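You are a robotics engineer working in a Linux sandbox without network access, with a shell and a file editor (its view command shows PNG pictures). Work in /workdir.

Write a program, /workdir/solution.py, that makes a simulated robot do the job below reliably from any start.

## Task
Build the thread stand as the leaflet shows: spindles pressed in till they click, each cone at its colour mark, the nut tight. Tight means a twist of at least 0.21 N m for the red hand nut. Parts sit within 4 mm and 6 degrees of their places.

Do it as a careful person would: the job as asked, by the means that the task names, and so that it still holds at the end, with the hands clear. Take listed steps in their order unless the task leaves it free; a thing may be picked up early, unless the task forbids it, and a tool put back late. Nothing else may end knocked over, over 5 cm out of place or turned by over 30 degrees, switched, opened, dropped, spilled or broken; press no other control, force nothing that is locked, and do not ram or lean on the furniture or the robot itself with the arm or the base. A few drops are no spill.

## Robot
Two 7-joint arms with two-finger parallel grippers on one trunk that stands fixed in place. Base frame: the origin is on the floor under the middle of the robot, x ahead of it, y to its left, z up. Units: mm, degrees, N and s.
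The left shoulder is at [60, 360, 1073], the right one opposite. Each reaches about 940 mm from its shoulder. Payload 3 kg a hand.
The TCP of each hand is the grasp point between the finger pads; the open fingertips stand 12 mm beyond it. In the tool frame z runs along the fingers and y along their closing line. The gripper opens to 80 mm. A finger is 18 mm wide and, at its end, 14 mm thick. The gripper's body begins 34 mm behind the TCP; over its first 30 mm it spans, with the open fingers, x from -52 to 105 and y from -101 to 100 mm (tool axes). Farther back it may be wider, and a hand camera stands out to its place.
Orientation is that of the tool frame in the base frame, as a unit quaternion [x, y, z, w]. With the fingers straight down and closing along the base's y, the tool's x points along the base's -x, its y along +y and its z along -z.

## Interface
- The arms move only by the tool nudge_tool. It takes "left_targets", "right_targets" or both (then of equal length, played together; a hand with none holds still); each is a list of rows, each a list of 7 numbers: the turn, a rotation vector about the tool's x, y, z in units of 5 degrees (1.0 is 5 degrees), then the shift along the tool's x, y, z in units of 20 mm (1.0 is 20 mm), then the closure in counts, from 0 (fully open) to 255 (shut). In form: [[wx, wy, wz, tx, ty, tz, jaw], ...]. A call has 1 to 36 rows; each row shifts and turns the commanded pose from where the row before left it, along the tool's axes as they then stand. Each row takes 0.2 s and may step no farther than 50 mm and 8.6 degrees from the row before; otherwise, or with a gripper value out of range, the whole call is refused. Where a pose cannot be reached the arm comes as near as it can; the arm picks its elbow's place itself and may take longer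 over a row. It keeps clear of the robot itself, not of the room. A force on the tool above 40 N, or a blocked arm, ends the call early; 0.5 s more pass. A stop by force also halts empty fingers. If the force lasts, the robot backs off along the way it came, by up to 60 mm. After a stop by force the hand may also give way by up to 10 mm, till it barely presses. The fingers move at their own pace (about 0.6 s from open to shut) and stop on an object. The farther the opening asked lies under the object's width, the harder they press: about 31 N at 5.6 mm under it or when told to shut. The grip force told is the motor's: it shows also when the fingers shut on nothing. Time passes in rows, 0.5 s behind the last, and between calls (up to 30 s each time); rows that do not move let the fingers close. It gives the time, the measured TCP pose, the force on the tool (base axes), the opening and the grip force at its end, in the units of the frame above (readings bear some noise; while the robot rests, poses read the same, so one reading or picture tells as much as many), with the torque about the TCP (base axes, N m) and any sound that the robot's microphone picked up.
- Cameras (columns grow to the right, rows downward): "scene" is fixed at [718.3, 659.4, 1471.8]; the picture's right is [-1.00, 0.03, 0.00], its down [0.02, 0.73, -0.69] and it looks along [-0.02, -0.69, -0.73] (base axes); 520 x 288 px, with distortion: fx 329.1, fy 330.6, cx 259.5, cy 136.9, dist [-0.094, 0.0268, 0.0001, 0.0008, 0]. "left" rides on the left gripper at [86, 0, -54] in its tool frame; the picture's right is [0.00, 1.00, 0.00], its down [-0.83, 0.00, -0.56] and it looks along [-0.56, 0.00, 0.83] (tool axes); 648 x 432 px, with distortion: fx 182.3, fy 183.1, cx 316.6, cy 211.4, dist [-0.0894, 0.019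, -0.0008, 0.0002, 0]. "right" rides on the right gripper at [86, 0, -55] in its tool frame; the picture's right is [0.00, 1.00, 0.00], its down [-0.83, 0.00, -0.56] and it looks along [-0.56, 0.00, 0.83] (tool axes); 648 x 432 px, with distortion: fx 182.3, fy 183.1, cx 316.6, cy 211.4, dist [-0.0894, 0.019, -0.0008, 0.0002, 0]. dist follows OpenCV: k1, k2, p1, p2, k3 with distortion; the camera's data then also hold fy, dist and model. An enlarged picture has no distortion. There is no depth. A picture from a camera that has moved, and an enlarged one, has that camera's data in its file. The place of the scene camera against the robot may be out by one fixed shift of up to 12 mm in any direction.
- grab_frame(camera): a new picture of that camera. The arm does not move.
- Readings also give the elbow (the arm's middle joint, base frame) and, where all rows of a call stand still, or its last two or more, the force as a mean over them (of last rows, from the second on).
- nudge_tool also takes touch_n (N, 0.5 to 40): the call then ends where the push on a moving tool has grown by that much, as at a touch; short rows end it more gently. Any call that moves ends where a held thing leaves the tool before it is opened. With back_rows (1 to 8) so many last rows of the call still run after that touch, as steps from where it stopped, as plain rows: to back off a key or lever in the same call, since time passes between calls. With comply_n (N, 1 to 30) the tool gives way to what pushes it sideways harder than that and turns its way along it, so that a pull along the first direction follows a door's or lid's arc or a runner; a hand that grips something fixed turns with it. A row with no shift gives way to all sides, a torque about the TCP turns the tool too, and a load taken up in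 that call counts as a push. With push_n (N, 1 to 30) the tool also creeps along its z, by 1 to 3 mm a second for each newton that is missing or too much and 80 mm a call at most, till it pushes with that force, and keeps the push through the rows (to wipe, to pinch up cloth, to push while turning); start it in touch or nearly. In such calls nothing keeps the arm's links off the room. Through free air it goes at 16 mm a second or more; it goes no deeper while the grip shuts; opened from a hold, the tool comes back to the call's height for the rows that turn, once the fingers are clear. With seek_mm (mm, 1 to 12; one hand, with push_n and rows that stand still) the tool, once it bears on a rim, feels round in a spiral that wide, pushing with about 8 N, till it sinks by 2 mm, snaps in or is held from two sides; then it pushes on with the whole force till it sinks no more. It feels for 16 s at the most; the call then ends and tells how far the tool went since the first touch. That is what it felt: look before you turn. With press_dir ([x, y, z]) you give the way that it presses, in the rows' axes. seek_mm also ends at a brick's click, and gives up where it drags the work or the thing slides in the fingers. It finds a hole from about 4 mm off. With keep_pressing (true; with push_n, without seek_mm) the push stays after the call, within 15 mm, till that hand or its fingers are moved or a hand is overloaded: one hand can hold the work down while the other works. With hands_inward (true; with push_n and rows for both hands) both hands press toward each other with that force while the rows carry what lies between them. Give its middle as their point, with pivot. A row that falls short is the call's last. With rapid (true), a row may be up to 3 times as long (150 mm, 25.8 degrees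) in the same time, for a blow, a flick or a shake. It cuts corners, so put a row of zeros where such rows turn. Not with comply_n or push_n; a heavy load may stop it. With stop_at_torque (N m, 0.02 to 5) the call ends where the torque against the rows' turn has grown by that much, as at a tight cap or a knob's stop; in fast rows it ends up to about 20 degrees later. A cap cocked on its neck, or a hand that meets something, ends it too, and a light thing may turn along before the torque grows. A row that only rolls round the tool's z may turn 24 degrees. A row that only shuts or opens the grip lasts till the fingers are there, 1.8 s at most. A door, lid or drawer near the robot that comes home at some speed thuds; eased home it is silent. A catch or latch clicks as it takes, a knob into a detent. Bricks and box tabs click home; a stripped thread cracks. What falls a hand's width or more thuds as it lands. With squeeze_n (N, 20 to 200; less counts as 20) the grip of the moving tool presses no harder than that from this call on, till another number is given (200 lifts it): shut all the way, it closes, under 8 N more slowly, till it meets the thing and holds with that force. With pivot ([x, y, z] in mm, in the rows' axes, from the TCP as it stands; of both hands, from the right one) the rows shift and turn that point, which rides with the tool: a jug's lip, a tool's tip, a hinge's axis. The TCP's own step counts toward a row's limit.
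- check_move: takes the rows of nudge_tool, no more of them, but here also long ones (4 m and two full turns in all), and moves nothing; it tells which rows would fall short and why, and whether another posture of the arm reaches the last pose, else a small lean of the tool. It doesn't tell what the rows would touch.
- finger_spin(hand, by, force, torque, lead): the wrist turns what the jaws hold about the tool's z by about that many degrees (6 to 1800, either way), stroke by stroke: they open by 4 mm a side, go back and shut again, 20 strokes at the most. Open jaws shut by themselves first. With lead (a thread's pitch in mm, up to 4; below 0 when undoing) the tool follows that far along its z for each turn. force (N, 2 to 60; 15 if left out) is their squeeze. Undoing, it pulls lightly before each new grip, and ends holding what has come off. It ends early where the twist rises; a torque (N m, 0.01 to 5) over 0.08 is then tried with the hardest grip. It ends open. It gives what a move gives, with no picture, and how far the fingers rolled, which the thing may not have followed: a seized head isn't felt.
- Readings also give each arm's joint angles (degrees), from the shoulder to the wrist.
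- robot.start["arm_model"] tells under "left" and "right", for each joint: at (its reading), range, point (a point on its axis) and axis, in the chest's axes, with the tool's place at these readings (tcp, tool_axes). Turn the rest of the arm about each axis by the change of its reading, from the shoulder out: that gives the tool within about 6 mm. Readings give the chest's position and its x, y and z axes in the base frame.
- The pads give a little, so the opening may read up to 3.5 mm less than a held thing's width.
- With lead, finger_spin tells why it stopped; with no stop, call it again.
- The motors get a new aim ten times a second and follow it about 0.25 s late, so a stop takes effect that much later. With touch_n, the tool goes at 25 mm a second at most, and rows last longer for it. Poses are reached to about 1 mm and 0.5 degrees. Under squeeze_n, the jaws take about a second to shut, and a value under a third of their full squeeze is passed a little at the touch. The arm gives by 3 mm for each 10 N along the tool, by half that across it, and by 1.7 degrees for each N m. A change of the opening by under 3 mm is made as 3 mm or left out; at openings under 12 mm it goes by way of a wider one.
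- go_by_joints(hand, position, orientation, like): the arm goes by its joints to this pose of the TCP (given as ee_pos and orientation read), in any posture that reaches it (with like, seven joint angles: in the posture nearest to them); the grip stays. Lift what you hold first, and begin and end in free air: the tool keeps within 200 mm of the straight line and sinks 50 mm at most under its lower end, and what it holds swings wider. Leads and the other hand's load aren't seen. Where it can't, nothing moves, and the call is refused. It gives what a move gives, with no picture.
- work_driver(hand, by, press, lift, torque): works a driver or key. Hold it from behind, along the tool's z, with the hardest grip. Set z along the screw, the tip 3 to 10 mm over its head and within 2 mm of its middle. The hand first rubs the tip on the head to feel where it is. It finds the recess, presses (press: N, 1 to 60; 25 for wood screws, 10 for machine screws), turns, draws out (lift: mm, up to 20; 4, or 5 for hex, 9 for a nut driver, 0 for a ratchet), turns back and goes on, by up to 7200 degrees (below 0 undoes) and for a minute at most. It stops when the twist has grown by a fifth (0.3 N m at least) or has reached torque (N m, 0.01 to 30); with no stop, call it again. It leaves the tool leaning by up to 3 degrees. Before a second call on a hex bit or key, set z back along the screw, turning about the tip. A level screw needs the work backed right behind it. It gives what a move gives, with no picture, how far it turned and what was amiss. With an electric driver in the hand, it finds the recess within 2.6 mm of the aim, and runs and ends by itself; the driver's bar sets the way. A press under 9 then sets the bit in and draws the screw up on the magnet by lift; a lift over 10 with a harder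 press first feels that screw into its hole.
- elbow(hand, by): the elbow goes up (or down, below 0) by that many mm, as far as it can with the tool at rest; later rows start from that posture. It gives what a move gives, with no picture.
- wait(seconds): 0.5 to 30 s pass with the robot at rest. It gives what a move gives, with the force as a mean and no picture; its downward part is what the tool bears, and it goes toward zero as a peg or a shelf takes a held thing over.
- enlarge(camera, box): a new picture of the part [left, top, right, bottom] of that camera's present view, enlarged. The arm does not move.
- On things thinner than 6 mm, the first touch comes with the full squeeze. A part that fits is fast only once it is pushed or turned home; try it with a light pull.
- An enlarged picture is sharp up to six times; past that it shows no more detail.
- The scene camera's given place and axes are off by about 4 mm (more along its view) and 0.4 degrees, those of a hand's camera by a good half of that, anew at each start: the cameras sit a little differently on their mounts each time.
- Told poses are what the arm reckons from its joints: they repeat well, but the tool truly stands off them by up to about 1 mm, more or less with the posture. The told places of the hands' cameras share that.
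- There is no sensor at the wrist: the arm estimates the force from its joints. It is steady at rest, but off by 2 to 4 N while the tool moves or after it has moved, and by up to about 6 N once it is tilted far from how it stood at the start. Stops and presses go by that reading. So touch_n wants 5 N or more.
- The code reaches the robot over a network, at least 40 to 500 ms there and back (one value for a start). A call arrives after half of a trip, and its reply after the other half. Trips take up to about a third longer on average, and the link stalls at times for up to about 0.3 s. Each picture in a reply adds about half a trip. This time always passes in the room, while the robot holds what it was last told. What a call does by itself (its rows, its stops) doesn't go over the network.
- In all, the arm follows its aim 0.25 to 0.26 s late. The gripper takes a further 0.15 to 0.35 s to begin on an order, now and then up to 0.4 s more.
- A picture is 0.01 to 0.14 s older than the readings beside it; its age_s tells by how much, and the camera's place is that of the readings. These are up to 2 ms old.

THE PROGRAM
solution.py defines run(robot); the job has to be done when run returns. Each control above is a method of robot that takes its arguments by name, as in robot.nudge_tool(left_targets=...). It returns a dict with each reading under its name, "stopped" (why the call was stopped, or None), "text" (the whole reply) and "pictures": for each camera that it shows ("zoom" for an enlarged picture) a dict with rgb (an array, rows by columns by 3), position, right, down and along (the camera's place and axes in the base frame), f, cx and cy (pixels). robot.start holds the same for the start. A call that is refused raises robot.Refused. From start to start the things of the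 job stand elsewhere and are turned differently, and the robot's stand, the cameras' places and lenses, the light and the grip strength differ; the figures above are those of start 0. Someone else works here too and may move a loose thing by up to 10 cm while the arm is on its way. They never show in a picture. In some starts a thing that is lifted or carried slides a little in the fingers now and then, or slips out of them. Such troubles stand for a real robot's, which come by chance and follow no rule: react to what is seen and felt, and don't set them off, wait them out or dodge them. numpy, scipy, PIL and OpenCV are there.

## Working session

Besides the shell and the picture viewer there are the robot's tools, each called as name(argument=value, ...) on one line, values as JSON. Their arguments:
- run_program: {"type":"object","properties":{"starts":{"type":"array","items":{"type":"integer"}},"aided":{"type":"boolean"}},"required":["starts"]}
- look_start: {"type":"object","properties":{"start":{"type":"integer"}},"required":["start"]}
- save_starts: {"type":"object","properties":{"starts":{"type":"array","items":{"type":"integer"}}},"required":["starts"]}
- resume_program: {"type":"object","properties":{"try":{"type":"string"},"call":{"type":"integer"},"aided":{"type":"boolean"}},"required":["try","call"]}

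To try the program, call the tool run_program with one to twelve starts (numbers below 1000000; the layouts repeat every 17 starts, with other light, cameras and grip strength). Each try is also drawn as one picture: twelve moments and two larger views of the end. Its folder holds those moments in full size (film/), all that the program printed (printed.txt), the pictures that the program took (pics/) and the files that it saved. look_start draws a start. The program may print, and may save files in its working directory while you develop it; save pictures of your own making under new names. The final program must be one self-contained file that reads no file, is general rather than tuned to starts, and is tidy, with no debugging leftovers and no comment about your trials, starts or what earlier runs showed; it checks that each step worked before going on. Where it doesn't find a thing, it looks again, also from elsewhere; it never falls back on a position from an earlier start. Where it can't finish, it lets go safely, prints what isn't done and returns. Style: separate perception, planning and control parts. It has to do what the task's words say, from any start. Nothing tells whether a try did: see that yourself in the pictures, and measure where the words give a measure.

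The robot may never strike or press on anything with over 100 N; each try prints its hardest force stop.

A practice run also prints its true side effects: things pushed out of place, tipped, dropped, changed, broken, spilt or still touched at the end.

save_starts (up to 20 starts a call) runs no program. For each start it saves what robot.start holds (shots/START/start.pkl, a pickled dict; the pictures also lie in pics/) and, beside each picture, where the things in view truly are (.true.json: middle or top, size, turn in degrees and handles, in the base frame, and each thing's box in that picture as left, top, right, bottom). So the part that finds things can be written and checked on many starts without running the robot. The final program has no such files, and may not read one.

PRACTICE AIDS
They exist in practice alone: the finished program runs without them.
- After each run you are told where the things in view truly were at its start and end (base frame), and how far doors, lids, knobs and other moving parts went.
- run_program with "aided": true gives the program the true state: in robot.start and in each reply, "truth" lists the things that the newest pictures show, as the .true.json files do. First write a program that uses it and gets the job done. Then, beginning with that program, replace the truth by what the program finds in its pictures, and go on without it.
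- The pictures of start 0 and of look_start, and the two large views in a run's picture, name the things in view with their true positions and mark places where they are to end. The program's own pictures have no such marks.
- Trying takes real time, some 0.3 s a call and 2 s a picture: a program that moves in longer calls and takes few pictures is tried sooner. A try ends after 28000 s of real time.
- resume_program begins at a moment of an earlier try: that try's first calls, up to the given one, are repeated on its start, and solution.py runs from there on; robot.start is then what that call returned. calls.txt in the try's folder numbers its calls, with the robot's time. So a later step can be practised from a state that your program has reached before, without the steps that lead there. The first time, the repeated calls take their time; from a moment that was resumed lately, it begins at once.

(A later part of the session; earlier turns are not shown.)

```bash
cd /workdir; sed -n 1,300p src/b_see.py
```

```text
# ================================================================== perception
def step_up(value, width=0.05):
    return 0.5 + 0.5 * np.tanh(value / (2 * width))


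def near_hue(tones, a, b, spread_a, spread_b):
    return np.exp(-((tones[..., 1] - a) / spread_a) ** 2 - ((tones[..., 2] - b) / spread_b) ** 2)


# Tones are log brightness, log red/green and log green/blue, each less that of the table top.
SHADES = {
    "wood": lambda t: near_hue(t, 0.01, 0.02, 0.09, 0.16),
    "grey": lambda t: near_hue(t, -0.21, -0.34, 0.11, 0.14),
    "green": lambda t: near_hue(t, -0.41, -0.24, 0.11, 0.14),
    "red": lambda t: step_up(t[..., 1] - 0.28),
    "blue": lambda t: step_up(-0.57 - t[..., 2]),
    "yellow": lambda t: step_up(t[..., 2] - 0.28) * step_up(0.25 - t[..., 1]),
    "white": lambda t: np.maximum(near_hue(t, -0.19, -0.28, 0.12, 0.16) * step_up(t[..., 0] - 0.05),
                                  SHADES["glare"](t)),
    "black": lambda t: SHADES["grey"](t) * step_up(-0.05 - t[..., 0]),
    "light": lambda t: near_hue(t, -0.19, -0.31, 0.12, 0.16) * step_up(t[..., 0] + 0.2),
    "glare": lambda t: SHADES["paper"](t) * step_up(t[..., 0] - 0.3),
    "metal": lambda t: np.maximum(near_hue(t, -0.19, -0.31, 0.14, 0.18) * step_up(t[..., 0] + 0.45),
                                  SHADES["glare"](t)),
    "steel": lambda t: near_hue(t, -0.2 - 0.06 * t[..., 0], -0.3, 0.09, 0.2),
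    "paper": lambda t: step_up(-0.12 - t[..., 2]),
    "bright": lambda t: np.clip(t[..., 0], -1.0, 0.6),
}


class View:
    """One picture, with the means to look up points of the room in it."""

    def __init__(self, picture, origin, axes, wood=0.0):
        self.origin, self.axes = np.asarray(origin, float), axes
        self.focal = np.array([picture["f"], picture.get("fy", picture["f"])])
        self.middle = np.array([picture["cx"], picture["cy"]])
        self.dist = picture.get("dist")
        logs = np.log(cv2.GaussianBlur(picture["rgb"].astype(np.float32), (0, 0), 0.6) + 4)
        tones = np.dstack([logs.mean(2), logs[..., 0] - logs[..., 1], logs[..., 1] - logs[..., 2]])
        self.tones = (tones - wood).astype(np.float32)

    def project(self, points):
        """The pixels at which points appear."""
        local = (np.asarray(points, float) - self.origin) @ self.axes.T
        x, y = (local[..., i] / np.maximum(local[..., 2], 1.0) for i in (0, 1))
        if self.dist is not None:
            k1, k2, p1, p2 = self.dist[:4]
            r2 = x * x + y * y
            k = 1 + k1 * r2 + k2 * r2 * r2
            x, y = (x * k + 2 * p1 * x * y + p2 * (r2 + 2 * x * x),
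                    y * k + 2 * p2 * x * y + p1 * (r2 + 2 * y * y))
        return np.stack([x, y], -1) * self.focal + self.middle

    def sample(self, points):
        pixels = np.clip(self.project(points), -9999, 9999).astype(np.float32)
        tones = cv2.remap(self.tones, pixels.reshape(-1, pixels.shape[-2], 2), None,
                          cv2.INTER_LINEAR, borderMode=cv2.BORDER_REPLICATE)
        return tones.reshape(*pixels.shape[:-1], 3)

    def shows(self, points, slope=1.25):
        """Whether the points are in the picture, above the hand's body and not too far aside."""
        local = (np.asarray(points, float) - self.origin) @ self.axes.T
        pixels, size = self.project(points), np.array(self.tones.shape[1::-1])
        inside = ((pixels > 2) & (pixels < size - 3)).all(-1)
        return inside & (local[..., 1] < 0.72 * local[..., 2]) & (
            np.hypot(local[..., 0], local[..., 1]) < slope * local[..., 2])

    def beside_fingers(self, points):
        """Whether the points are off the parts of the picture that the wide open fingers take up."""
        local = (points - self.origin) @ self.axes.T
        return (local[..., 1] < 0.22 * local[..., 2]) | (np.abs(local[..., 0]) < 0.33 * local[..., 2])

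    def pixel_size(self, point):
        return float((point - self.origin) @ self.axes[2] / self.focal[0])


def level_grid(area, height, pitch):
    xs, ys = np.arange(area[0], area[1], pitch), np.arange(area[2], area[3], pitch)
    return np.stack(np.meshgrid(xs, ys, [height], indexing="ij"), -1)[:, :, 0]


def table_tone(view):
    points = level_grid((540, 900, view.origin[1] - 250, view.origin[1] + 250), TABLE, 5.0)
    return np.median(view.sample(points)[view.shows(points)], axis=0)


def find_mount(picture, opening):
    """The camera's true place and axes in the tool frame, from the seams of the finger pads."""
    t, points, normals = np.linspace(-5.5, 5.5, 12), [], []
    for side in (1, -1):
        points += [(8.35, side * (opening / 2 + 9.9), s + 2.5) for s in t]
        points += [(s, side * (opening / 2 + 8.42), -5.7) for s in t]
        normals += [(0, side, 0)] * 2 * len(t)
    points, normals = np.array(points), np.array(normals)
    view, best = View(picture, np.zeros(3), CAMERA_AXES), np.zeros(4)
    for span, count, gap in ((9.0, 19, 1.0), (1.2, 7, 0.5), (0.4, 5, 0.3), (0.15, 5, 0.25)):
        shifts = np.linspace(-span, span, count)
        rolls = np.linspace(-span, span, 5) * 0.6 if span < 2 else [0.0]
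        grid = best + np.array(list(itertools.product(shifts, shifts, shifts, rolls)))
        unroll = Rotation.from_rotvec(-np.radians(grid[:, 3:]) * CAMERA_AXES[2]).as_matrix()
        seen = np.einsum("gij,gnj->gni", unroll,
                         points - CAMERA_PLACE - (grid[:, :3] @ CAMERA_AXES)[:, None])
        rise = (view.sample(seen + gap * normals) - view.sample(seen - gap * normals))[..., 0]
        scores = (np.minimum(rise, 0.8) if gap > 0.4 else rise).mean(1)
        best = grid[scores.argmax()]
    if scores.max() < 0.4:
        return None
    roll = Rotation.from_rotvec(np.radians(best[3]) * CAMERA_AXES[2])
    return CAMERA_PLACE + best[:3] @ CAMERA_AXES, roll.apply(CAMERA_AXES)


# An outline is an array of rows: point, normal, and the sign of the step in brightness
# along the normal (0 where any change of tone will do).
def circle(radius, z, sign=0, x=0.0, y=0.0, count=40):
    normals = heading_fan(count)
    return np.c_[normals * radius + (x, y, z), normals, np.full(count, sign)]


def heading_fan(count):
    angles = np.arange(count) * 2 * np.pi / count
    return np.c_[np.cos(angles), np.sin(angles), np.zeros(count)]


def rectangle(half_x, half_y, z, sign=0, x=0.0, y=0.0, count=8):
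    rows = []
    for side, t in itertools.product((1, -1), np.linspace(-0.8, 0.8, count)):
        rows.append((x + side * half_x, y + t * half_y, z, side, 0, 0, sign))
        rows.append((x + t * half_x, y + side * half_y, z, 0, side, 0, sign))
    return np.array(rows)


def flanks(kind, start, end, count, radius=None):
    """Both sides of a fallen part, between two distances from its foot."""
    return np.array([(s - HEIGHT[kind] / 2, side * (radius or radius_at(kind, s)), radius_at(kind, s),
                      0, side, 0, 0) for s in np.linspace(start, end, count) for side in (1, -1)])


def rim(kind, s, count, radius=None):
    """The upper arc of a fallen part at a distance s from its foot."""
    radius, slope = radius or radius_at(kind, s), np.sin(np.radians(TAPERS[kind][1]))
    return np.array([(s - HEIGHT[kind] / 2 + slope * radius * np.cos(angle), radius * np.sin(angle),
                      radius_at(kind, s) + radius * np.cos(angle), 1, 0, 0, 0)
                     for angle in np.linspace(-0.9, 0.9, count)])


def silhouette(kind, tilt, distance):
    """The edge of a tilted round part about its middle, from straight above, and its bore if that shows."""
    ends = [circle(radius_at(kind, s), s - HEIGHT[kind] / 2)[:, :3] for s in (0, HEIGHT[kind])]
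    bore = circle(4.5 if kind == "nut" else 5.6, HEIGHT[kind] / 2 * np.sign(90 - tilt), count=20)
    turn = Rotation.from_euler("y", -tilt, degrees=True)
    ends, bore[:, :3] = turn.apply(np.vstack(ends)), turn.apply(bore[:, :3])
    hull = cv2.convexHull((ends[:, :2] / (1 - ends[:, 2:] / distance)).astype(np.float32))[:, 0]
    lengths = np.cumsum(np.linalg.norm(hull - np.roll(hull, 1, axis=0), axis=1))
    x, y = (np.interp(np.arange(50) * lengths[-1] / 50, lengths, xy, period=lengths[-1]) for xy in hull.T)
    normals = np.c_[np.roll(y, -1) - np.roll(y, 1), np.roll(x, 1) - np.roll(x, -1)]
    edge = np.c_[x, y, 0 * x, normals / np.linalg.norm(normals, axis=1, keepdims=True), 0 * x, 0 * x]
    return np.vstack([edge, bore]) if abs(90 - tilt) > 35 else edge


def hidden(points, origin, solids):
    """Which points have one of the prisms between them and the camera."""
    blocked, sight = np.zeros(len(points), bool), origin - points
    for prism, part in itertools.product(solids, (0.3, 0.65, 1.0)):
        climb = np.clip(part * (prism[6] - points[:, 2]) / sight[:, 2], 0, 1)
        blocked |= (climb > 0.004) & (side_distance(points + climb[:, None] * sight, prism) < 1e-9)
    return blocked


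MAST_OUTLINE = np.vstack([rectangle(8.0, 8.0, MAST_SHOULDER), rectangle(5.5, 5.5, MAST_TENON),
                          circle(2.6, 213.0, count=24)])
ROD_TOPS = {"spindle": circle(4.5, 100.0, -1), "mast": MAST_OUTLINE}
EYELETS = np.vstack([circle(7.0, 12.0, -1, 0.0, y, 16) for y in STATIONS])
OUTLINES = {
    "plate": circle(27.7, 10.0, count=60),
    "holder": np.vstack([circle(13.4, 34.0), circle(5.6, 34.0, 1)]),
    "cone": np.vstack([circle(10.15, 108.0), circle(8.2, 108.0, 1)]),
    "nut": np.vstack([circle(14.8, 16.0), circle(7.5, 16.0), circle(4.5, 16.0, 1)]),
    "seated holder": circle(16.5, 0.0),
    "spindle": np.vstack([circle(5.0, 99.1), circle(4.02, 100.0)]),
    "spindle foot": circle(5.0, 1.0)[np.r_[-9:10]],
    "mast": MAST_OUTLINE,
    "mast foot": np.array([*((8, y, 0, 1, 0, 0, 0) for y in np.linspace(-6, 6, 12)),
                           *((8, 8 * side, z, 0, side, 0, 0) for side in (1, -1)
                             for z in range(3, 40, 6))]),
    "bar": np.vstack([rectangle(11.0, 140.0, 12.0, count=16), rectangle(5.9, 5.9, 12.0, count=4),
                      EYELETS]),
    "base": np.vstack([rectangle(55.0, 160.0, BASE_TOP - 2, count=20),
                       *(rectangle(6.5, 16.0, BASE_TOP, 0, MARK_X, y, 4) for y in STATIONS)]),
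    "boss": np.vstack([circle(11.55, BOSS_TOP), circle(6.45, BOSS_TOP), circle(5.1, BOSS_TOP - 1.3, 1)]),
    "socket": np.vstack([rectangle(14.0, 14.0, SOCKET_TOP), rectangle(8.5, 8.5, SOCKET_TOP - 2, 1)]),
    "fallen spindle": np.vstack([flanks("spindle", 3, 97, 20), rim("spindle", 0, 10, 4.0),
                                 rim("spindle", 100, 10, 4.0)]),
    "fallen holder": np.vstack([flanks("holder", 3, 31, 14), rim("holder", 0, 14), rim("holder", 34, 14)]),
    "fallen cone": np.vstack([flanks("cone", 12, 92, 20), flanks("cone", 103, 107, 3, 10.3),
                              rim("cone", 7, 12, 25.0), rim("cone", 99, 8, 18.0), rim("cone", 108, 6, 10.3)]),
    "fallen mast": np.vstack([flanks("mast", 4, 185, 20), flanks("mast", 191, 198, 4, 5.5),
                              flanks("mast", 202, 211, 4, 4.0), rim("mast", 0, 10)]),
}


def edge_strength(view, points, normals, signs, gap):
    change = view.sample(points + gap * normals) - view.sample(points - gap * normals)
    any_change = np.sqrt(change[..., 0] ** 2 + 4 * (change[..., 1:] ** 2).sum(-1))
    strength = np.where(signs == 0, any_change, signs * change[..., 0])
    return strength / (np.abs(strength) + 0.15)


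def fit_outline(view, outline, place, yaw=0.0, reach=4.0, turn=0.0, rise=0.0):
    """Slides an outline over a view: within reach sideways, turn in yaw and rise in height.

    Returns the place, the yaw and how well edges of the picture bear the outline out (0 to 1).
    """
    outline = outline[view.shows(turned(outline[:, :3], yaw) + place, 2.0)]
    if len(outline) < 12:
        return np.array(place, float), yaw, 0.0
    centre = turned(outline[:, :3].mean(0), yaw) + place
    pixel, sight = view.pixel_size(centre), centre - view.origin
    moves = np.array([[1, 0, 0], [0, 1, 0], sight / sight[2]])
    spans, offset = np.array([reach, reach, rise, turn], float), np.zeros(4)
    count = int(np.clip(reach / max(0.7, pixel), 3, 12))
    counts = np.array([count, count, 3, 3])
    while True:
        step = spans / counts
        grid = offset + np.array(list(itertools.product(
            *(np.linspace(-s, s, 2 * n + 1) if s else [0.0] for s, n in zip(spans, counts)))))
        spin = Rotation.from_euler("z", yaw + grid[:, 3:], degrees=True).as_matrix()
        points = outline[:, :3] @ spin.swapaxes(1, 2) + (place + grid[:, :3] @ moves)[:, None]
        scores = edge_strength(view, points, outline[:, 3:6] @ spin.swapaxes(1, 2), outline[:, 6],
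                               max(0.8 * step[0], 1.3 * pixel)).mean(1)
        offset = grid[scores.argmax()]
        if step[0] < 0.25 * pixel:
            return place + offset[:3] @ moves, yaw + offset[3], float(scores.max())
        spans, counts = step * (1.2, 1.2, 1.5, 1.5), np.array([3, 3, 3, 3])


# A pattern is a list of rings: height, inner radius, outer radius, shade, weight.
def cone_pattern(colour):
    return [(8, 20, 24, colour, 0.25), (40, 17, 20, colour, 0.25), (70, 15, 17, colour, 0.2),
            (98, 12, 15, colour, 0.3), (108, 0, 6, colour, -0.3), (2, 31, 35, colour, -0.2),
            (98, 21, 25, colour, -0.2)]


PATTERNS = {
    "plate": [(10, 9, 25, "black", 1.0), (10, 32, 37, "grey", -0.7), (10, 32, 37, "wood", 0.2)],
    "holder": [(34, 7.5, 11.5, "light", 0.6), (34, 7.5, 11.5, "bright", 0.35),
               (34, 0, 3.5, "bright", -0.35), (34, 16, 20, "light", -0.4),
               (34, 16, 20, "black", -0.1), (0, 0, 12, "wood", -0.4), (0, 22, 30, "green", -0.5)],
    "nut": [(16, 9, 13, "red", 1.0), (16, 0, 5, "red", -0.3), (8, 21, 27, "red", -1.5),
            (8, 21, 27, "grey", -0.5), (8, 21, 27, "green", -1.0)],
    "spindle": [(100, 0, 3.2, "light", 1.1), (100, 8, 12, "grey", -1.5),
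                (100, 8, 12, "green", -1.0)],
    "stray spindle": [(100, 0, 3.2, "light", 0.8), (100, 0, 3.2, "bright", 0.5),
                      (100, 7, 11, "light", -1.2), (100, 7, 11, "bright", -0.3)],
    "stray mast": [(213, 0, 3, "metal", 0.4), (200, 0, 5, "metal", 0.3), (189, 0, 7, "metal", 0.4),
                   (213, 9, 14, "metal", -0.4), (189, 15, 20, "metal", -0.6)],
    **{colour: cone_pattern(colour) for colour in COLOURS},
}


def spot(view, pattern, foot, area, pitch=1.5, least=0.4, spacing=20.0):
    """Places in an area where a round thing standing at height foot fits the picture, best first."""
    margin = pitch * np.ceil(40 / pitch)
    area = np.array(area) + (-margin, margin, -margin, margin)
    total, planes = 0.0, {}
    for z, inner, outer, shade, weight in pattern:
        if z not in planes:
            planes[z] = view.sample(level_grid(area, foot + z, pitch))
        steps = np.arange(-int(outer / pitch), int(outer / pitch) + 1) * pitch
        radius = np.hypot(*np.meshgrid(steps, steps))
        ring = ((radius >= inner) & (radius <= outer)).astype(np.float32)
        total = total + weight * cv2.filter2D(SHADES[shade](planes[z]), -1, ring / ring.sum())
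    grid = level_grid(area, foot, pitch)
    total[~(view.shows(grid) & view.shows(grid + max(planes) * UP))] = -1
    edge = int(margin / pitch)
    total, grid = total[edge:-edge, edge:-edge], grid[edge:-edge, edge:-edge]
    found = []
    while total.max() > least and len(found) < 12:
        index = np.unravel_index(total.argmax(), total.shape)
        found.append((grid[index], float(total[index])))
        total[np.hypot(*(grid[..., i] - grid[index][i] for i in (0, 1))) < spacing] = -1
    return found


def shade_map(view, shade, grid, solids=()):
    """How much of a shade each point shows. If any prisms are given, they and the fingers do not count."""
    cover = (SHADES[shade](view.sample(grid)) * view.shows(grid, 1.8)).astype(np.float32)
    if len(solids):
        points = grid[cover > 0.05]
        cover[cover > 0.05] *= view.beside_fingers(points) & ~hidden(points, view.origin, solids)
    return cover


def spot_oblong(view, shade, half_x, half_y, z, area, pitch=3.0, solids=()):
    """The place, yaw and score of the oblong of a shade that fits best."""
    grid = level_grid(area, TABLE + z, pitch)
    cover = shade_map(view, shade, grid, solids)
    steps = np.arange(-int((half_y + 30) / pitch), int((half_y + 30) / pitch) + 1) * pitch
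    cells = np.stack(np.meshgrid(steps, steps, indexing="ij"), -1)
    best = (None, 0.0, -1.0)
```

```bash
cd /workdir; cat tmp/q16.py; cat dev/tail.py
```

```text
__name__='x'
exec(open('/workdir/tmp/q13.py').read())
MAST_OUTLINE=np.vstack([rectangle(7.9,7.9,189),rectangle(5.4,5.4,200),circle(3.05,213.0,count=24)])
STUD=circle(3.05,213.0,-1,count=24)
def Rr(a): return Rotation.from_euler('y',-a,degrees=True)
def scan2(v,xs):
    r=[fit(v,a,Rr(a).apply((x,0,21-s))-189*UP,5,7) for a in (-6,0,6,12) for x in xs for s in (0,12,24,36)]
    best=max(r,key=lambda x:x[0]); top=best[2]+189*UP
    r2=[fit(v,best[1]+da,Rr(da).apply(top)-189*UP,1.0,2) for da in np.arange(-5,5.1,1)]
    b=max(r2,key=lambda x:x[0])
    w=pitched(v,b[1]); stud,_,q=fit_outline(w,STUD,b[2],0,3.0); a2=b[1]+np.degrees((stud[0]-b[2][0])/20)
    return b,Rr(-b[1]).apply(b[2]),[round(x[0],2) for x in r2],round(a2,1),round(q,2)
ims=[]
for n in (474,492,522):
    t=time.time(); v=pic106(n); b,*rest=scan2(v,(8,16)); print(n,round(b[0],2),b[1],*rest,round(time.time()-t,1)); ims.append(draw(pitched(v,b[1]),MAST_OUTLINE,b[2],0,str(n)))
for r,i,h,e,e2 in H[::5]:
    v=mk(e); b,*rest=scan2(v,(0,8)); print(r,h.split()[-1],round(b[0],2),b[1],*rest)
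    if len(ims)<6: ims.append(draw(pitched(v,b[1]),MAST_OUTLINE,b[2],0,r))
sheet(ims,3,560)


# ======== DEV HARNESS
import pickle,time,traceback,os,sys
np.set_printoptions(precision=1,suppress=True,linewidth=200)
LOG=open('log.txt','w'); VIEWS=[]; STATE={'calls':0,'truth':None,'time':0}
def log(*a): print(*a,file=LOG,flush=True)
_print=print
def print(*a,**k):
    if 'file' in k: _print(*a,**k)
    else: _print('!!',*a,file=LOG,flush=True); ONLY and 'LOST' not in a or _print(*a)
class Spy:
    def __init__(s,r): s.r=r; s.start=r.start; s.Refused=r.Refused
    def __getattr__(s,n):
        f=getattr(s.r,n)
        def g(**k):
            o=f(**k); STATE['calls']+=1; STATE['time']=o.get('time',STATE['time'])
            if o.get('truth'): STATE['truth']=o['truth']
            return o
        return g
def _wrap(cls,name,after=None,before=None):
    f=getattr(cls,name)
    def g(s,*a,**k):
        if before: before(s,*a,**k)
        r=f(s,*a,**k)
        if after: after(s,r,*a,**k)
        return r
    setattr(cls,name,g)
def _extra(t): return [l.replace('the force on the tool changed by as much as was asked','touch').replace('the commanded pose now','cmd')[:130] for l in t.split('\n') if not (l.startswith(('left','right','chest','time')) and ': ' in l and (l.split(': ')[1][:1] in '[-0123456789'))]
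def _pl(f):
    def g(s,p,*a,**k):
        try: return f(s,p,*a,**k)
        finally: _plog(s,0,p,*a,**k)
    return g
Arm.play=_pl(Arm.play)
_plog=(lambda s,r,p,*a,**k: log('   ',STATE['calls'],s.side[0],p[-1],'e',s.pose-p[-1],'F',s.force,'T',s.twist,'g',s.gap,'q%d,%d,%d,%d'%(*s.joints[1:3],*s.joints[4:6]),'touch' if 'touch_n' in k else '',_extra(s.text) or ''))
_wrap(Arm,'grip',lambda s,r,o: log('   ',STATE['calls'],s.side[0],'grip',o,s.gap,s.pose,'F',s.force,'T',s.twist,_extra(s.text) or ''))
def _tr(th):
    T=[t for t in STATE['truth'] or [] if (th.colour or {'boss':'base','socket':'base','stud':'mast'}.get(th.kind,th.kind)) in t['name'] and apart(t['centre'],th.place)<(30 if th.kind not in('boss',) else 140)]
    return [(t['centre'][:2],t['foot_top_z'],t['yaw'],t['tilt']) for t in T]
_fo=fit_outline
def fit_outline(*a,**k):
    r=_fo(*a,**k); STATE['q']=r[2]; STATE.setdefault('qs',[]).append(r); return r
_rec=recognise
def recognise(view,thing,reach,rise=(),**k):
    STATE['qs']=[]; r=_rec(view,thing,reach,rise,**k); VIEWS[-1]['thing']=dict(thing.__dict__); VIEWS[-1]['rise']=rise
    if r: STATE['q']=[x[2] for x in STATE['qs'] if x[0] is r.place][0]
    log('  see',len(VIEWS)-1,thing.name,thing.place,'d',r.place-thing.place if r else None,'yaw %.1f'%r.yaw if r else '','q %.2f'%STATE['q'],_tr(thing)); return r
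VF=open('views.pkl','wb')
def _flush():
    if VIEWS and VIEWS[-1]: pickle.dump(VIEWS[-1],VF); VF.flush(); VIEWS[-1]=None
def _held(s,r,th,*a,**k):
    h=s.hold
    for t in STATE['truth'] or []:
        if h.thing.kind in t['name'] and np.linalg.norm(t['centre']-s.pose[:3])<(110 if h.thing.kind=='mast' else 60) and (h.thing.kind=='cone')==('thread cone' in t['name']):
            log('  held',t['name'],'true centre in hand frame',turned(t['centre']-s.pose[:3],-s.pose[3]),'model',attitude((0,0,0,0,s.pose[4])).apply(h.foot)+HEIGHT[h.thing.kind]/2*UP,'tilt',t['tilt'])
_wrap(Arm,'sight_held',_held)
def _lost(s):
    log('RECOVER',[(t['name'],t['centre'],t['yaw'],t['tilt']) for t in STATE['truth'] or [] if t['tilt']>3 and 'leaflet' not in t['name']])
_wrap(Builder,'recover',lambda s,r,a: _lost(s))
_wrap(Builder,'take_dropped',before=lambda s,arm,t: log('NOTE take',t.thing.name,t.grip,t.pick,'->',t.goal.thing.kind,t.release,round(t.opening)))
_wrap(Builder,'put_back',before=lambda s,arm: log('NOTE put back'))
_rf=recognise_dropped
def recognise_dropped(view,g):
    STATE['qs']=[]; r=_rf(view,g); VIEWS[-1]['guess']=dict(g.__dict__)
    log('NOTE fallen' if r else ' note fallen',len(VIEWS)-1,(r or g).name,(r or g).place,round((r or g).yaw),(r or g).tilt,'q %.2f'%max(x[2] for x in STATE['qs']),bool(r),[(t['centre'],t['yaw'],t['tilt']) for t in STATE['truth'] or [] if g.part in t['name'] and apart(t['centre'],g.place)<40]); return r
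_ss=spot_standing
def spot_standing(view,*a):
    STATE['qs']=[]; r=_ss(view,*a); r and log('NOTE standing',len(VIEWS)-1,r.name,r.place,round(r.yaw),'q %.2f'%max(x[2] for x in STATE['qs'])); return r
SAB={}
_play=Arm.play
def _sab(s,path,rest=1,**k):
    if s.hold and s.hold.in_sight and SAB.get(s.hold.thing.kind) and len(path)>9 and np.ptp(path[:,:2],axis=0).max()>60:
        rng=np.random.default_rng(int(s.pose[0]*100+s.pose[1]*10+STATE['calls']))
        if rng.random()<SAB.get('p',1):
            SAB[s.hold.thing.kind]-=1; n=rng.integers(1,len(path)-4); key=f'{s.side}_targets'; rows=s.rows(path)[key]
            for r in rows[n:]: r[6]=255*(1-min(s.gap+12,80)/80)
            for i in range(0,len(rows),36): s.read(s.robot.nudge_tool(**{key:rows[i:i+36]}),path[min(i+18,len(path)-1),3])
            s.command(s.pose); s.grip(0.0); log('NOTE sabotage',path[min(n+2,len(path)-1)],s.gap); raise Trouble('dropped %d'%STATE['calls'])
    return _play(s,path,rest,**k)
Arm.play=_sab
_take=Builder.take
def _slide(s,arm,thing,pose):
    if SAB.get('slide '+thing.kind):
        d=SAB['slide '+thing.kind].pop(0); log('NOTE slide',d); thing=Thing(thing.kind,thing.place+d*UP,thing.yaw,thing.colour); pose=shifted(pose,d*UP)
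    return _take(s,arm,thing,pose)
Builder.take=_slide
_wrap(Arm,'take_posture',lambda s,r,p: log('NOTE posture',s.side,s.joints,s.pose-p))
_read=Arm.read
def _rd(s,reply,y): s.text=reply['text']; _read(s,reply,y)
Arm.read=_rd
def _keep(s,v,picture,tcp,tool=None):
    _flush(); p=dict(picture); p['rgb']=cv2.imencode('.png',p['rgb'])[1]
    VIEWS.append(dict(pic=p,origin=v.origin,axes=v.axes,wood=s.wood,tcp=tcp,truth=STATE['truth'],side=s.side,call=STATE['calls']))
_wrap(Camera,'view',_keep)
_wrap(Camera,'calibrate_on_parallax',lambda s,r,t,c,d: log('  parallax',d,c,s.place))
_wrap(Builder,'pick',before=lambda s,arm,t: log('PICK',t.thing.name,t.thing.place,t.grip,t.pick,'->',t.release))
_wrap(Builder,'survey',lambda s,r,*a,**k: log('  survey',len(VIEWS)-1,' '.join('%s%d'%(k[0],sum(t.kind==k for t in s.scene.loose)) for k in COUNT)))
def _save(b,i):
    d=dict(step=i,scene=b.scene,arms={k:({n:v for n,v in a.__dict__.items() if n not in('robot','camera')},{n:v for n,v in a.camera.__dict__.items() if n!='robot'}) for k,a in b.arms.items()})
    pickle.dump(_plain(d),open('state_%02d.pkl'%i,'wb')); log('STEP',i,'calls',STATE['calls'],'time',STATE['time'])
def _plain(o):
    if isinstance(o,(Thing,Scene,Linkage,View,Hold,Grip)): return ('@',type(o).__name__,_plain(o.__dict__))
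    if isinstance(o,dict): return {k:_plain(v) for k,v in o.items()}
    if type(o) in(list,tuple): return type(o)(_plain(v) for v in o)
    return o
def _rich(o):
    if type(o) is tuple and len(o)==3 and isinstance(o[0],str) and o[0]=='@':
        r=object.__new__(globals()[o[1]]); r.__dict__.update(_rich(o[2])); return r
    if isinstance(o,dict): return {k:_rich(v) for k,v in o.items()}
    if type(o) in(list,tuple): return type(o)(_rich(v) for v in o)
    return o
def _load(robot,blob):
    d=_rich(pickle.loads(blob)); b=object.__new__(Builder); b.robot=robot; b.underway=False; b.scene=d['scene']; b.arms={}
    for k,(a,c) in d['arms'].items():
        arm=object.__new__(Arm); arm.__dict__.update(a); arm.robot=robot; arm.camera=object.__new__(Camera); arm.camera.__dict__.update(c); arm.camera.robot=robot; b.arms[k]=arm
    b.linkages={k:a.linkage for k,a in b.arms.items()}
    for a in b.arms.values(): a.__dict__.setdefault('cramped',False); a.__dict__.setdefault('way_back',())
    return b,d['step']
def run(robot):
    robot=Spy(robot); t0=time.time(); skip=None
    try:
        if RESUME: b,first=_load(robot,open(RESUME,'rb').read())
        else: b=Builder(robot); b.get_ready(); first=0
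        for i,step in enumerate(b.steps()):
            if i<first or (ONLY and i not in ONLY) or step[0]==skip: continue
            _save(b,i); log('====',step)
            try: b.fit(*step)
            except Lost as e:
                print('LOST',e)
                if not ONLY: raise
                skip=step[0]
                b.withdraw(); b.underway=False
        _save(b,19)
        if 'extra' in globals(): extra(b)
        else: b.withdraw(); b.robot.grab_frame(camera='scene'); log('FINAL',[(t['name'],t['centre'],t['yaw'],t['tilt']) for t in STATE['truth'] or [] if re.search('bar|mast|nut|base',t['name'])])
    except Exception:
        log(traceback.format_exc()); _print(traceback.format_exc().split('\n')[-2][-100:])
        try:
            for a in b.arms.values(): a.wide()
            robot.grab_frame(camera='scene'); log([(t['name'],t['centre'],t['tilt']) for t in STATE['truth'] if t['tilt']>3])
        except Exception: pass
    finally:
        _flush(); log('END',STATE['calls'],STATE['time'],'real',round(time.time()-t0),'cpu',round(time.process_time()))
```

```bash
cd /workdir; sed -n 300,564p src/b_see.py; cat tmp/q13.py
```

```text
    best = (None, 0.0, -1.0)
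    for yaw in range(-90, 90, 3):
        outside = np.maximum(np.abs(cells @ heading(yaw)[:2]) - half_x,
                             np.abs(cells @ heading(yaw + 90)[:2]) - half_y)
        body, edge = outside < -1, (outside > 4) & (outside < 14)
        kernel = (body / body.sum() - edge / edge.sum()).astype(np.float32)
        scores = cv2.filter2D(cover, -1, kernel, borderType=cv2.BORDER_CONSTANT)
        if scores.max() > best[2]:
            index = np.unravel_index(scores.argmax(), scores.shape)
            best = (grid[index] - z * UP, float(yaw), float(scores.max()))
    return best


LEAST_SCORE = {"plate": 0.9, "holder": 0.62, "nut": 0.42, "spindle": 0.8,
               "red": 0.55, "white": 0.58, "blue": 0.42, "yellow": 0.42}
LEAST_QUALITY = {"plate": 0.5, "holder": 0.5, "nut": 0.6, "spindle": 0.5, "cone": 0.64, "base": 0.6}


def extent(thing, sinks):
    """The points that a view must take in for recognising a thing."""
    points = turned(OUTLINES[thing.kind][:, :3], thing.yaw) + thing.place
    return np.vstack([points - sink * UP for sink in (0, *sinks)])


def thread_colour(view, place):
    """The shade round the tip of a cone; white, which shadows tint, is what is left over."""
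    tones = view.sample(circle(14.0, 98.0)[:, :3] + place)
    return next((shade for shade in ("red", "blue", "yellow", "green", "wood")
                 if SHADES[shade](tones).mean() > 0.4), "white")


def recognise(view, thing, reach, sinks=(), behind=(), turn=3.0, least=0.45):
    """The thing as the view shows it within reach of its place, or None.

    It may also stand lower by about one of the sinks, if that fits clearly better.
    Edges that lie behind the given things are left out.
    """
    outline, turn = OUTLINES[thing.kind], turn * (thing.kind in ("bar", "mast"))
    solids = np.vstack([prisms(behind, swell=2.5), prisms([thing] * (thing.kind == "mast"))])
    outline = outline[~hidden(thing.place + turned(outline[:, :3], thing.yaw), view.origin, solids)]
    level = fit_outline(view, outline, thing.place, thing.yaw, reach, turn)
    fits = [fit_outline(view, outline, thing.place - sink * UP, thing.yaw, reach, turn, 7.0)
            for sink in sinks]
    fits = [fit for fit in fits if abs(fit[0][2] - thing.place[2]) > 2 and fit[2] > level[2] + 0.04]
    place, yaw, quality = max([level, *fits], key=lambda fit: fit[2])
    if thing.kind in ROD_TOPS and quality < 0.62:
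        top = view.sample(circle(2.0, HEIGHT[thing.kind])[:, :3] + place)
        quality *= SHADES["steel"](top).mean() > 0.4
    if quality < least or thing.colour not in ("", thread_colour(view, place)):
        return None
    return Thing(thing.kind, place, yaw, thing.colour)


def lookalikes(known, kind):
    """The things that a search for a dropped part must not look at, as prisms."""
    return prisms([thing for thing in known
                   if thing.kind == kind or thing.kind not in ("base", "rack", "plate", "nut")], 4.0)


def spot_standing(view, kind, area, known, footing):
    """The likeliest place in an area for a rod that has come down on its foot, or None.

    For any rod, footing tells the height at which it would rest.
    """
    best, least = None, 0.64
    for ledge in (0.0, RACK_FLOOR, HEIGHT["plate"], BASE_TOP, HEIGHT["rack"], BOSS_TOP):
        for place, _ in spot(view, PATTERNS[f"stray {kind}"], TABLE + ledge, area, least=0.5):
            ray = place + HEIGHT[kind] * UP - view.origin
            beyond = view.origin + ray[None] * (TABLE - view.origin[2]) / ray[2]
            if (abs(footing(Thing(kind, place)) - place[2]) < 2 and view.beside_fingers(beyond)
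                    and not hidden(beyond, view.origin, lookalikes(known, kind))):
                place, yaw, quality = max((fit_outline(view, ROD_TOPS[kind], place, yaw, 3.0, 15.0)
                                           for yaw in (-30, 0, 30)), key=lambda fit: fit[2])
                if quality > least:
                    best, least = Thing(kind, place, yaw), quality
    return best


def dropped_shade(kind, colour):
    return {"plate": "black", "nut": "red"}.get(kind, "metal" if colour in ("", "white") else colour)


def spot_dropped(view, kind, colour, area, known):
    """The likeliest place in an area for a part that has fallen over or tumbled, or None."""
    radius = radius_at(kind, HEIGHT[kind] / 2)
    shade, solids = dropped_shade(kind, colour), lookalikes(known, kind)
    if f"fallen {kind}" in SHAPES:
        place, yaw, score = spot_oblong(view, shade, radius, 0.47 * HEIGHT[kind], radius, area, 2.0, solids)
        return Thing(f"fallen {kind}", place, wrap(yaw + 90, 180), colour) if score > 0.35 else None
    grid = level_grid(area, TABLE + 9.0, 2.0)
    share = cv2.GaussianBlur(shade_map(view, shade, grid, solids), (0, 0), 0.3 * radius)
    place = grid[np.unravel_index(share.argmax(), share.shape)] - 9.0 * UP
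    return Thing(f"tumbled {kind}", place) if share.max() > 0.15 else None


def fits_on_side(view, guess):
    """Yields ways in which a part may lie on its side: quality, thing and points on its surface."""
    kind, length = f"fallen {guess.part}", HEIGHT[guess.part]
    turns = {"holder": range(0, 360, 15), "spindle": [0]}.get(guess.part, [0, 180])
    slides = {"holder": [0], "mast": range(-32, 33, 16)}.get(guess.part, [-16, 0, 16])
    for turn, slide in itertools.product(turns, slides) if kind in SHAPES else ():
        place, yaw, quality = fit_outline(view, OUTLINES[kind], guess.point(slide), guess.yaw + turn,
                                          reach=9.0, turn=6.0)
        thing = Thing(kind, place, wrap(yaw), guess.colour)
        yield quality, thing, [thing.point(along * length, 0.0, 0.8 * HEIGHT[kind])
                               for along in np.linspace(-0.35, 0.35, 15)]


def fits_tumbled(view, guess):
    """The like for a squat part at any tilt."""
    part, kind = guess.part, f"tumbled {guess.part}"
    for tilt in TILTS.get(part, ()):
        middle = guess.place + UP * (TAPERS[part][0] * np.sin(np.radians(tilt))
                                     + HEIGHT[part] / 2 * abs(np.cos(np.radians(tilt))))
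        outline = silhouette(part, tilt, view.origin[2] - middle[2])
        yaws, turn = (range(0, 360, 12), 12.0) if tilt % 180 else ([0], 0.0)
        for reach, rise in ((18.0, 12.0), (3.0, 6.0)):
            middle, yaw, _ = max((fit_outline(view, outline, middle, yaw, reach) for yaw in yaws),
                                 key=lambda fit: fit[2])
            middle, yaw, quality = fit_outline(view, outline, middle, yaw, 3.0, turn, rise)
        yield (quality, Thing(kind, middle - HEIGHT[kind] / 2 * UP, wrap(yaw), tilt=tilt),
               middle + turned(0.75 * outline[:50, :3], yaw))


def recognise_dropped(view, guess):
    """A fallen or tumbled part as a close-up from straight above shows it, or None."""
    fits = (*fits_on_side(view, guess), *fits_tumbled(view, guess))
    quality, thing, surface = max(fits, key=lambda fit: fit[0])
    match = SHADES[dropped_shade(thing.part, thing.colour)](view.sample(surface)).mean()
    return thing if quality > 0.54 and match > 0.5 else None


def find_round(view, kind, area, foot):
    """The upright parts of a kind in an area, each with a score."""
    found = []
    for colour in COLOURS if kind == "cone" else ("",):
        name = colour or kind
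        for place, score in spot(view, PATTERNS[name], foot, area, least=LEAST_SCORE[name]):
            place, _, quality = fit_outline(view, OUTLINES[kind], place)
            if quality >= LEAST_QUALITY[kind]:
                found.append((Thing(kind, place, 0.0, colour), score + quality))
    return found


def find_misplaced(view, seats):
    """The cone, if it has come down on one of these seats."""
    return [cone for seat in seats
            for cone, _ in find_round(view, "cone", around(seat.place, 8), seat.place[2])
            if cone.colour == seat.colour][:1]


def find_bar(view):
    """The bar, as a dark strip that shows at least three of its eyelets."""
    place, yaw, _ = spot_oblong(view, "black", 11.0, 140.0, HEIGHT["bar"], WORK_AREA)
    sides = OUTLINES["bar"][np.abs(OUTLINES["bar"][:, 0]) == 11]
    place, yaw, _ = fit_outline(view, sides, place, yaw, 5.0, 3.0)
    places = place + np.outer(np.arange(-150, 151, 1.5), heading(yaw + 90))
    rims = turned(EYELETS[:, :3], yaw) + places[:, None]
    strength = edge_strength(view, rims, turned(EYELETS[:, 3:6], yaw), EYELETS[:, 6], 2.0)
    support = np.sort((strength * view.shows(rims, 1.8)).reshape(len(places), 4, -1).mean(2))[:, 1]
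    if support.max() < 0.55:
        return []
    place, yaw, quality = fit_outline(view, OUTLINES["bar"], places[support.argmax()], yaw, 3.0, 2.0)
    return [(Thing("bar", place, yaw), quality)]


def find_base(view):
    """The base, turned so that its marks lie at MARK_X, and the station of each colour."""
    place, yaw, _ = spot_oblong(view, "green", 55.0, 160.0, BASE_TOP, WORK_AREA)
    place, yaw, quality = max((fit_outline(view, OUTLINES["base"], place, yaw + turn, 5.0, 3.0)
                               for turn in (0, 180)), key=lambda fit: fit[2])
    base = Thing("base", place, wrap(yaw))
    tones = view.sample([[base.point(MARK_X, station + y, BASE_TOP) for y in (-8, 0, 8)]
                         for station in STATIONS])
    match = {colour: SHADES[colour](tones).mean(1) for colour in COLOURS}
    order = max(itertools.permutations(COLOURS),
                key=lambda order: sum(match[colour][i] for i, colour in enumerate(order)))
    if quality < LEAST_QUALITY["base"] or sum(match[c][i] for i, c in enumerate(order)) < 2.4:
        return None
    return base, dict(zip(order, STATIONS))


def find_leaflet(view):
    """The leaflet, by its foot: a long line with the table before it and paper behind."""
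    leaflet, least = None, 0.6
    for yaw in range(-24, 25, 2):
        grid = level_grid((-130, 130, -450, 450), TABLE, 4.0) @ turned(np.eye(3), yaw) + (970, 0, 0)
        paper = SHADES["paper"](view.sample(grid))
        scores = cv2.blur((paper[3:] - paper[:-3]) * view.shows(grid[3:], 2.2), (105, 1))
        if scores.max() > least:
            row, column = np.unravel_index(scores.argmax(), scores.shape)
            leaflet, least = Thing("leaflet", grid[row + 1, column], yaw), scores.max()
    return leaflet


def find_rack(view, spindles):
    """The rack and the parts in it, from a full row of spindles."""
    for first, last in itertools.combinations(spindles, 2):
        pitch = (last.place - first.place) / 3
        row = [[other for other in spindles if apart(other.place, first.place + i * pitch) < 5]
               for i in range(4)]
        if all(row) and abs(np.linalg.norm(pitch) - RACK_PITCH) < 3:
            yaw = wrap(bearing(pitch) + 90, 180)
            ends = (first.place - pitch, last.place + pitch)
            end = max(ends, key=lambda end: fit_outline(view, MAST_OUTLINE, end, yaw)[2])
            middle = min(row[1][0].place, row[2][0].place, key=lambda place: apart(place, end))
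            return (Thing("rack", middle - RACK_FLOOR * UP, yaw),
                    [Thing("mast", end, yaw), *(near[0] for near in row)])
    return None


def find_parts(view, area, fitted):
    """The loose parts in an area, surest first, less those that are only fitted ones seen askew."""
    def top(thing):
        return view.project(thing.point(z=HEIGHT[thing.kind]))

    kinds = [kind for kind in COUNT if sum(thing.kind == kind for thing in fitted) < COUNT[kind]]
    found = find_bar(view) if "bar" in kinds else []
    for kind in ("spindle", "plate", "holder", "cone", "nut"):
        if kind in kinds:
            found += find_round(view, kind, area, TABLE + RACK_FLOOR * (kind == "spindle"))
    return [thing for thing, _ in sorted(found, key=lambda pair: -pair[1])
            if not any(other.kind == thing.kind and np.linalg.norm(top(other) - top(thing))
                       * view.pixel_size(other.place) < 20 for other in fitted)]


class Camera:
    """A hand's camera. Its pose on the hand is calibrated from the fingers and from parallax."""

    def __init__(self, robot, side):
        self.robot, self.side, self.wood = robot, side, 0.0
        self.place, self.axes = CAMERA_PLACE, CAMERA_AXES
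        self.frame = View(robot.start["pictures"][side], CAMERA_PLACE, CAMERA_AXES)

    def view(self, picture, tcp, tool=None):
        if tool is None:
            tool = np.array([picture[axis] for axis in ("right", "down", "along")]).T @ CAMERA_AXES
        return View(picture, tcp + tool @ self.place, self.axes @ tool.T, self.wood)

    def wide(self, tcp):
        return self.view(self.robot.grab_frame(camera=self.side)["pictures"][self.side], tcp)

    def enlarged(self, box):
        box = [float(edge) for edge in box]
        return self.robot.enlarge(camera=self.side, box=box)["pictures"]["zoom"]

    def close_up(self, points, tcp, tool=None):
        """An enlarged view that takes in these points of the tool frame."""
        pixels, size = self.frame.project(points), np.array(self.frame.tones.shape[1::-1])
        half = np.clip(((np.ptp(pixels, axis=0) / 2 + 16) / (3, 2)).max(), 18, 108) * np.array([3, 2])
        middle = np.clip((pixels.min(0) + pixels.max(0)) / 2, half, size - half)
        return self.view(self.enlarged([*(middle - half), *(middle + half)]), tcp, tool)

    def calibrate_on_fingers(self, opening):
        mount = find_mount(self.enlarged([205, 215, 429, 364]), opening)
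        if mount:
            self.place, self.axes = mount
        return bool(mount)

    def calibrate_on_parallax(self, tool, climb, drift):
        """Corrects the tilt, given how far a fixed thing seemed to drift as the hand climbed."""
        turn = Rotation.from_rotvec(tool.inv().apply(np.cross(UP, drift) / climb))
        self.place, self.axes = turn.apply(self.place), turn.apply(self.axes)


exec(open('/workdir/dev/st.py').read())
import json
cv2.setNumThreads(1)
H=pickle.load(open('/workdir/tmp/heldmast.pkl','rb'))
d=_rich(pickle.load(open('/workdir/runs/051_start106/state_16.pkl','rb'))); c=d['arms']['right'][1]
def pic106(n):
    p=json.load(open(f'/workdir/runs/050_start106/pics/{n}_zoom.json')); p['rgb']=cv2.imread(f'/workdir/runs/050_start106/pics/{n}_zoom.png')[:,:,::-1]
    tool=attitude((0,0,0,0,40)).as_matrix(); v=View(p,tool@c['place'],c['axes']@tool.T,c['wood']); v.rgb=p['rgb']; return v
def pitched(v,a):
    R=Rotation.from_euler('y',-a,degrees=True); w=copy.copy(v); w.origin,w.axes=R.apply(v.origin),R.apply(v.axes); return w
def fit(v,a,place,reach,rise):
    w=pitched(v,a); t=Thing('mast',place); o=MAST_OUTLINE[~hidden(place+MAST_OUTLINE[:,:3],w.origin,prisms([t]))]
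    p,_,q=fit_outline(w,o,place,0,reach,0,rise); return q,a,p
def scan(v,place):
    r=[fit(v,a,place-s*UP,6,7) for a in range(-20,21,4) for s in (0,12,24)]
    best=max(r,key=lambda x:x[0]); prof=[round(max(x[0] for x in r if x[1]==a),2) for a in range(-20,21,4)]
    R=lambda a: Rotation.from_euler('y',-a,degrees=True)
    top=best[2]+200*UP
    r2=[fit(v,best[1]+da,R(da).apply(top)-200*UP,1.5,3) for da in np.arange(-4,4.1,0.5)]
    return max(r2,key=lambda x:x[0]),prof,[round(x[0],2) for x in r2]
if __name__=='__main__':
    ims=[]
    for n in (473,474,491,492,521,522):
        t=time.time(); v=pic106(n); b,prof,p2=scan(v,np.array([0,0,-168.])); print(n,b,prof,p2,round(time.time()-t,1)); ims.append(draw(pitched(v,b[1]),MAST_OUTLINE,b[2],0,str(n)))
    sheet(ims,3)
    for r,i,h,e,e2 in H[::4]:
        v=mk(e); b,prof,p2=scan(v,v.thing.place); print(r,h.split('frame')[1].split('model')[0],h.split()[-1],b,prof)
```

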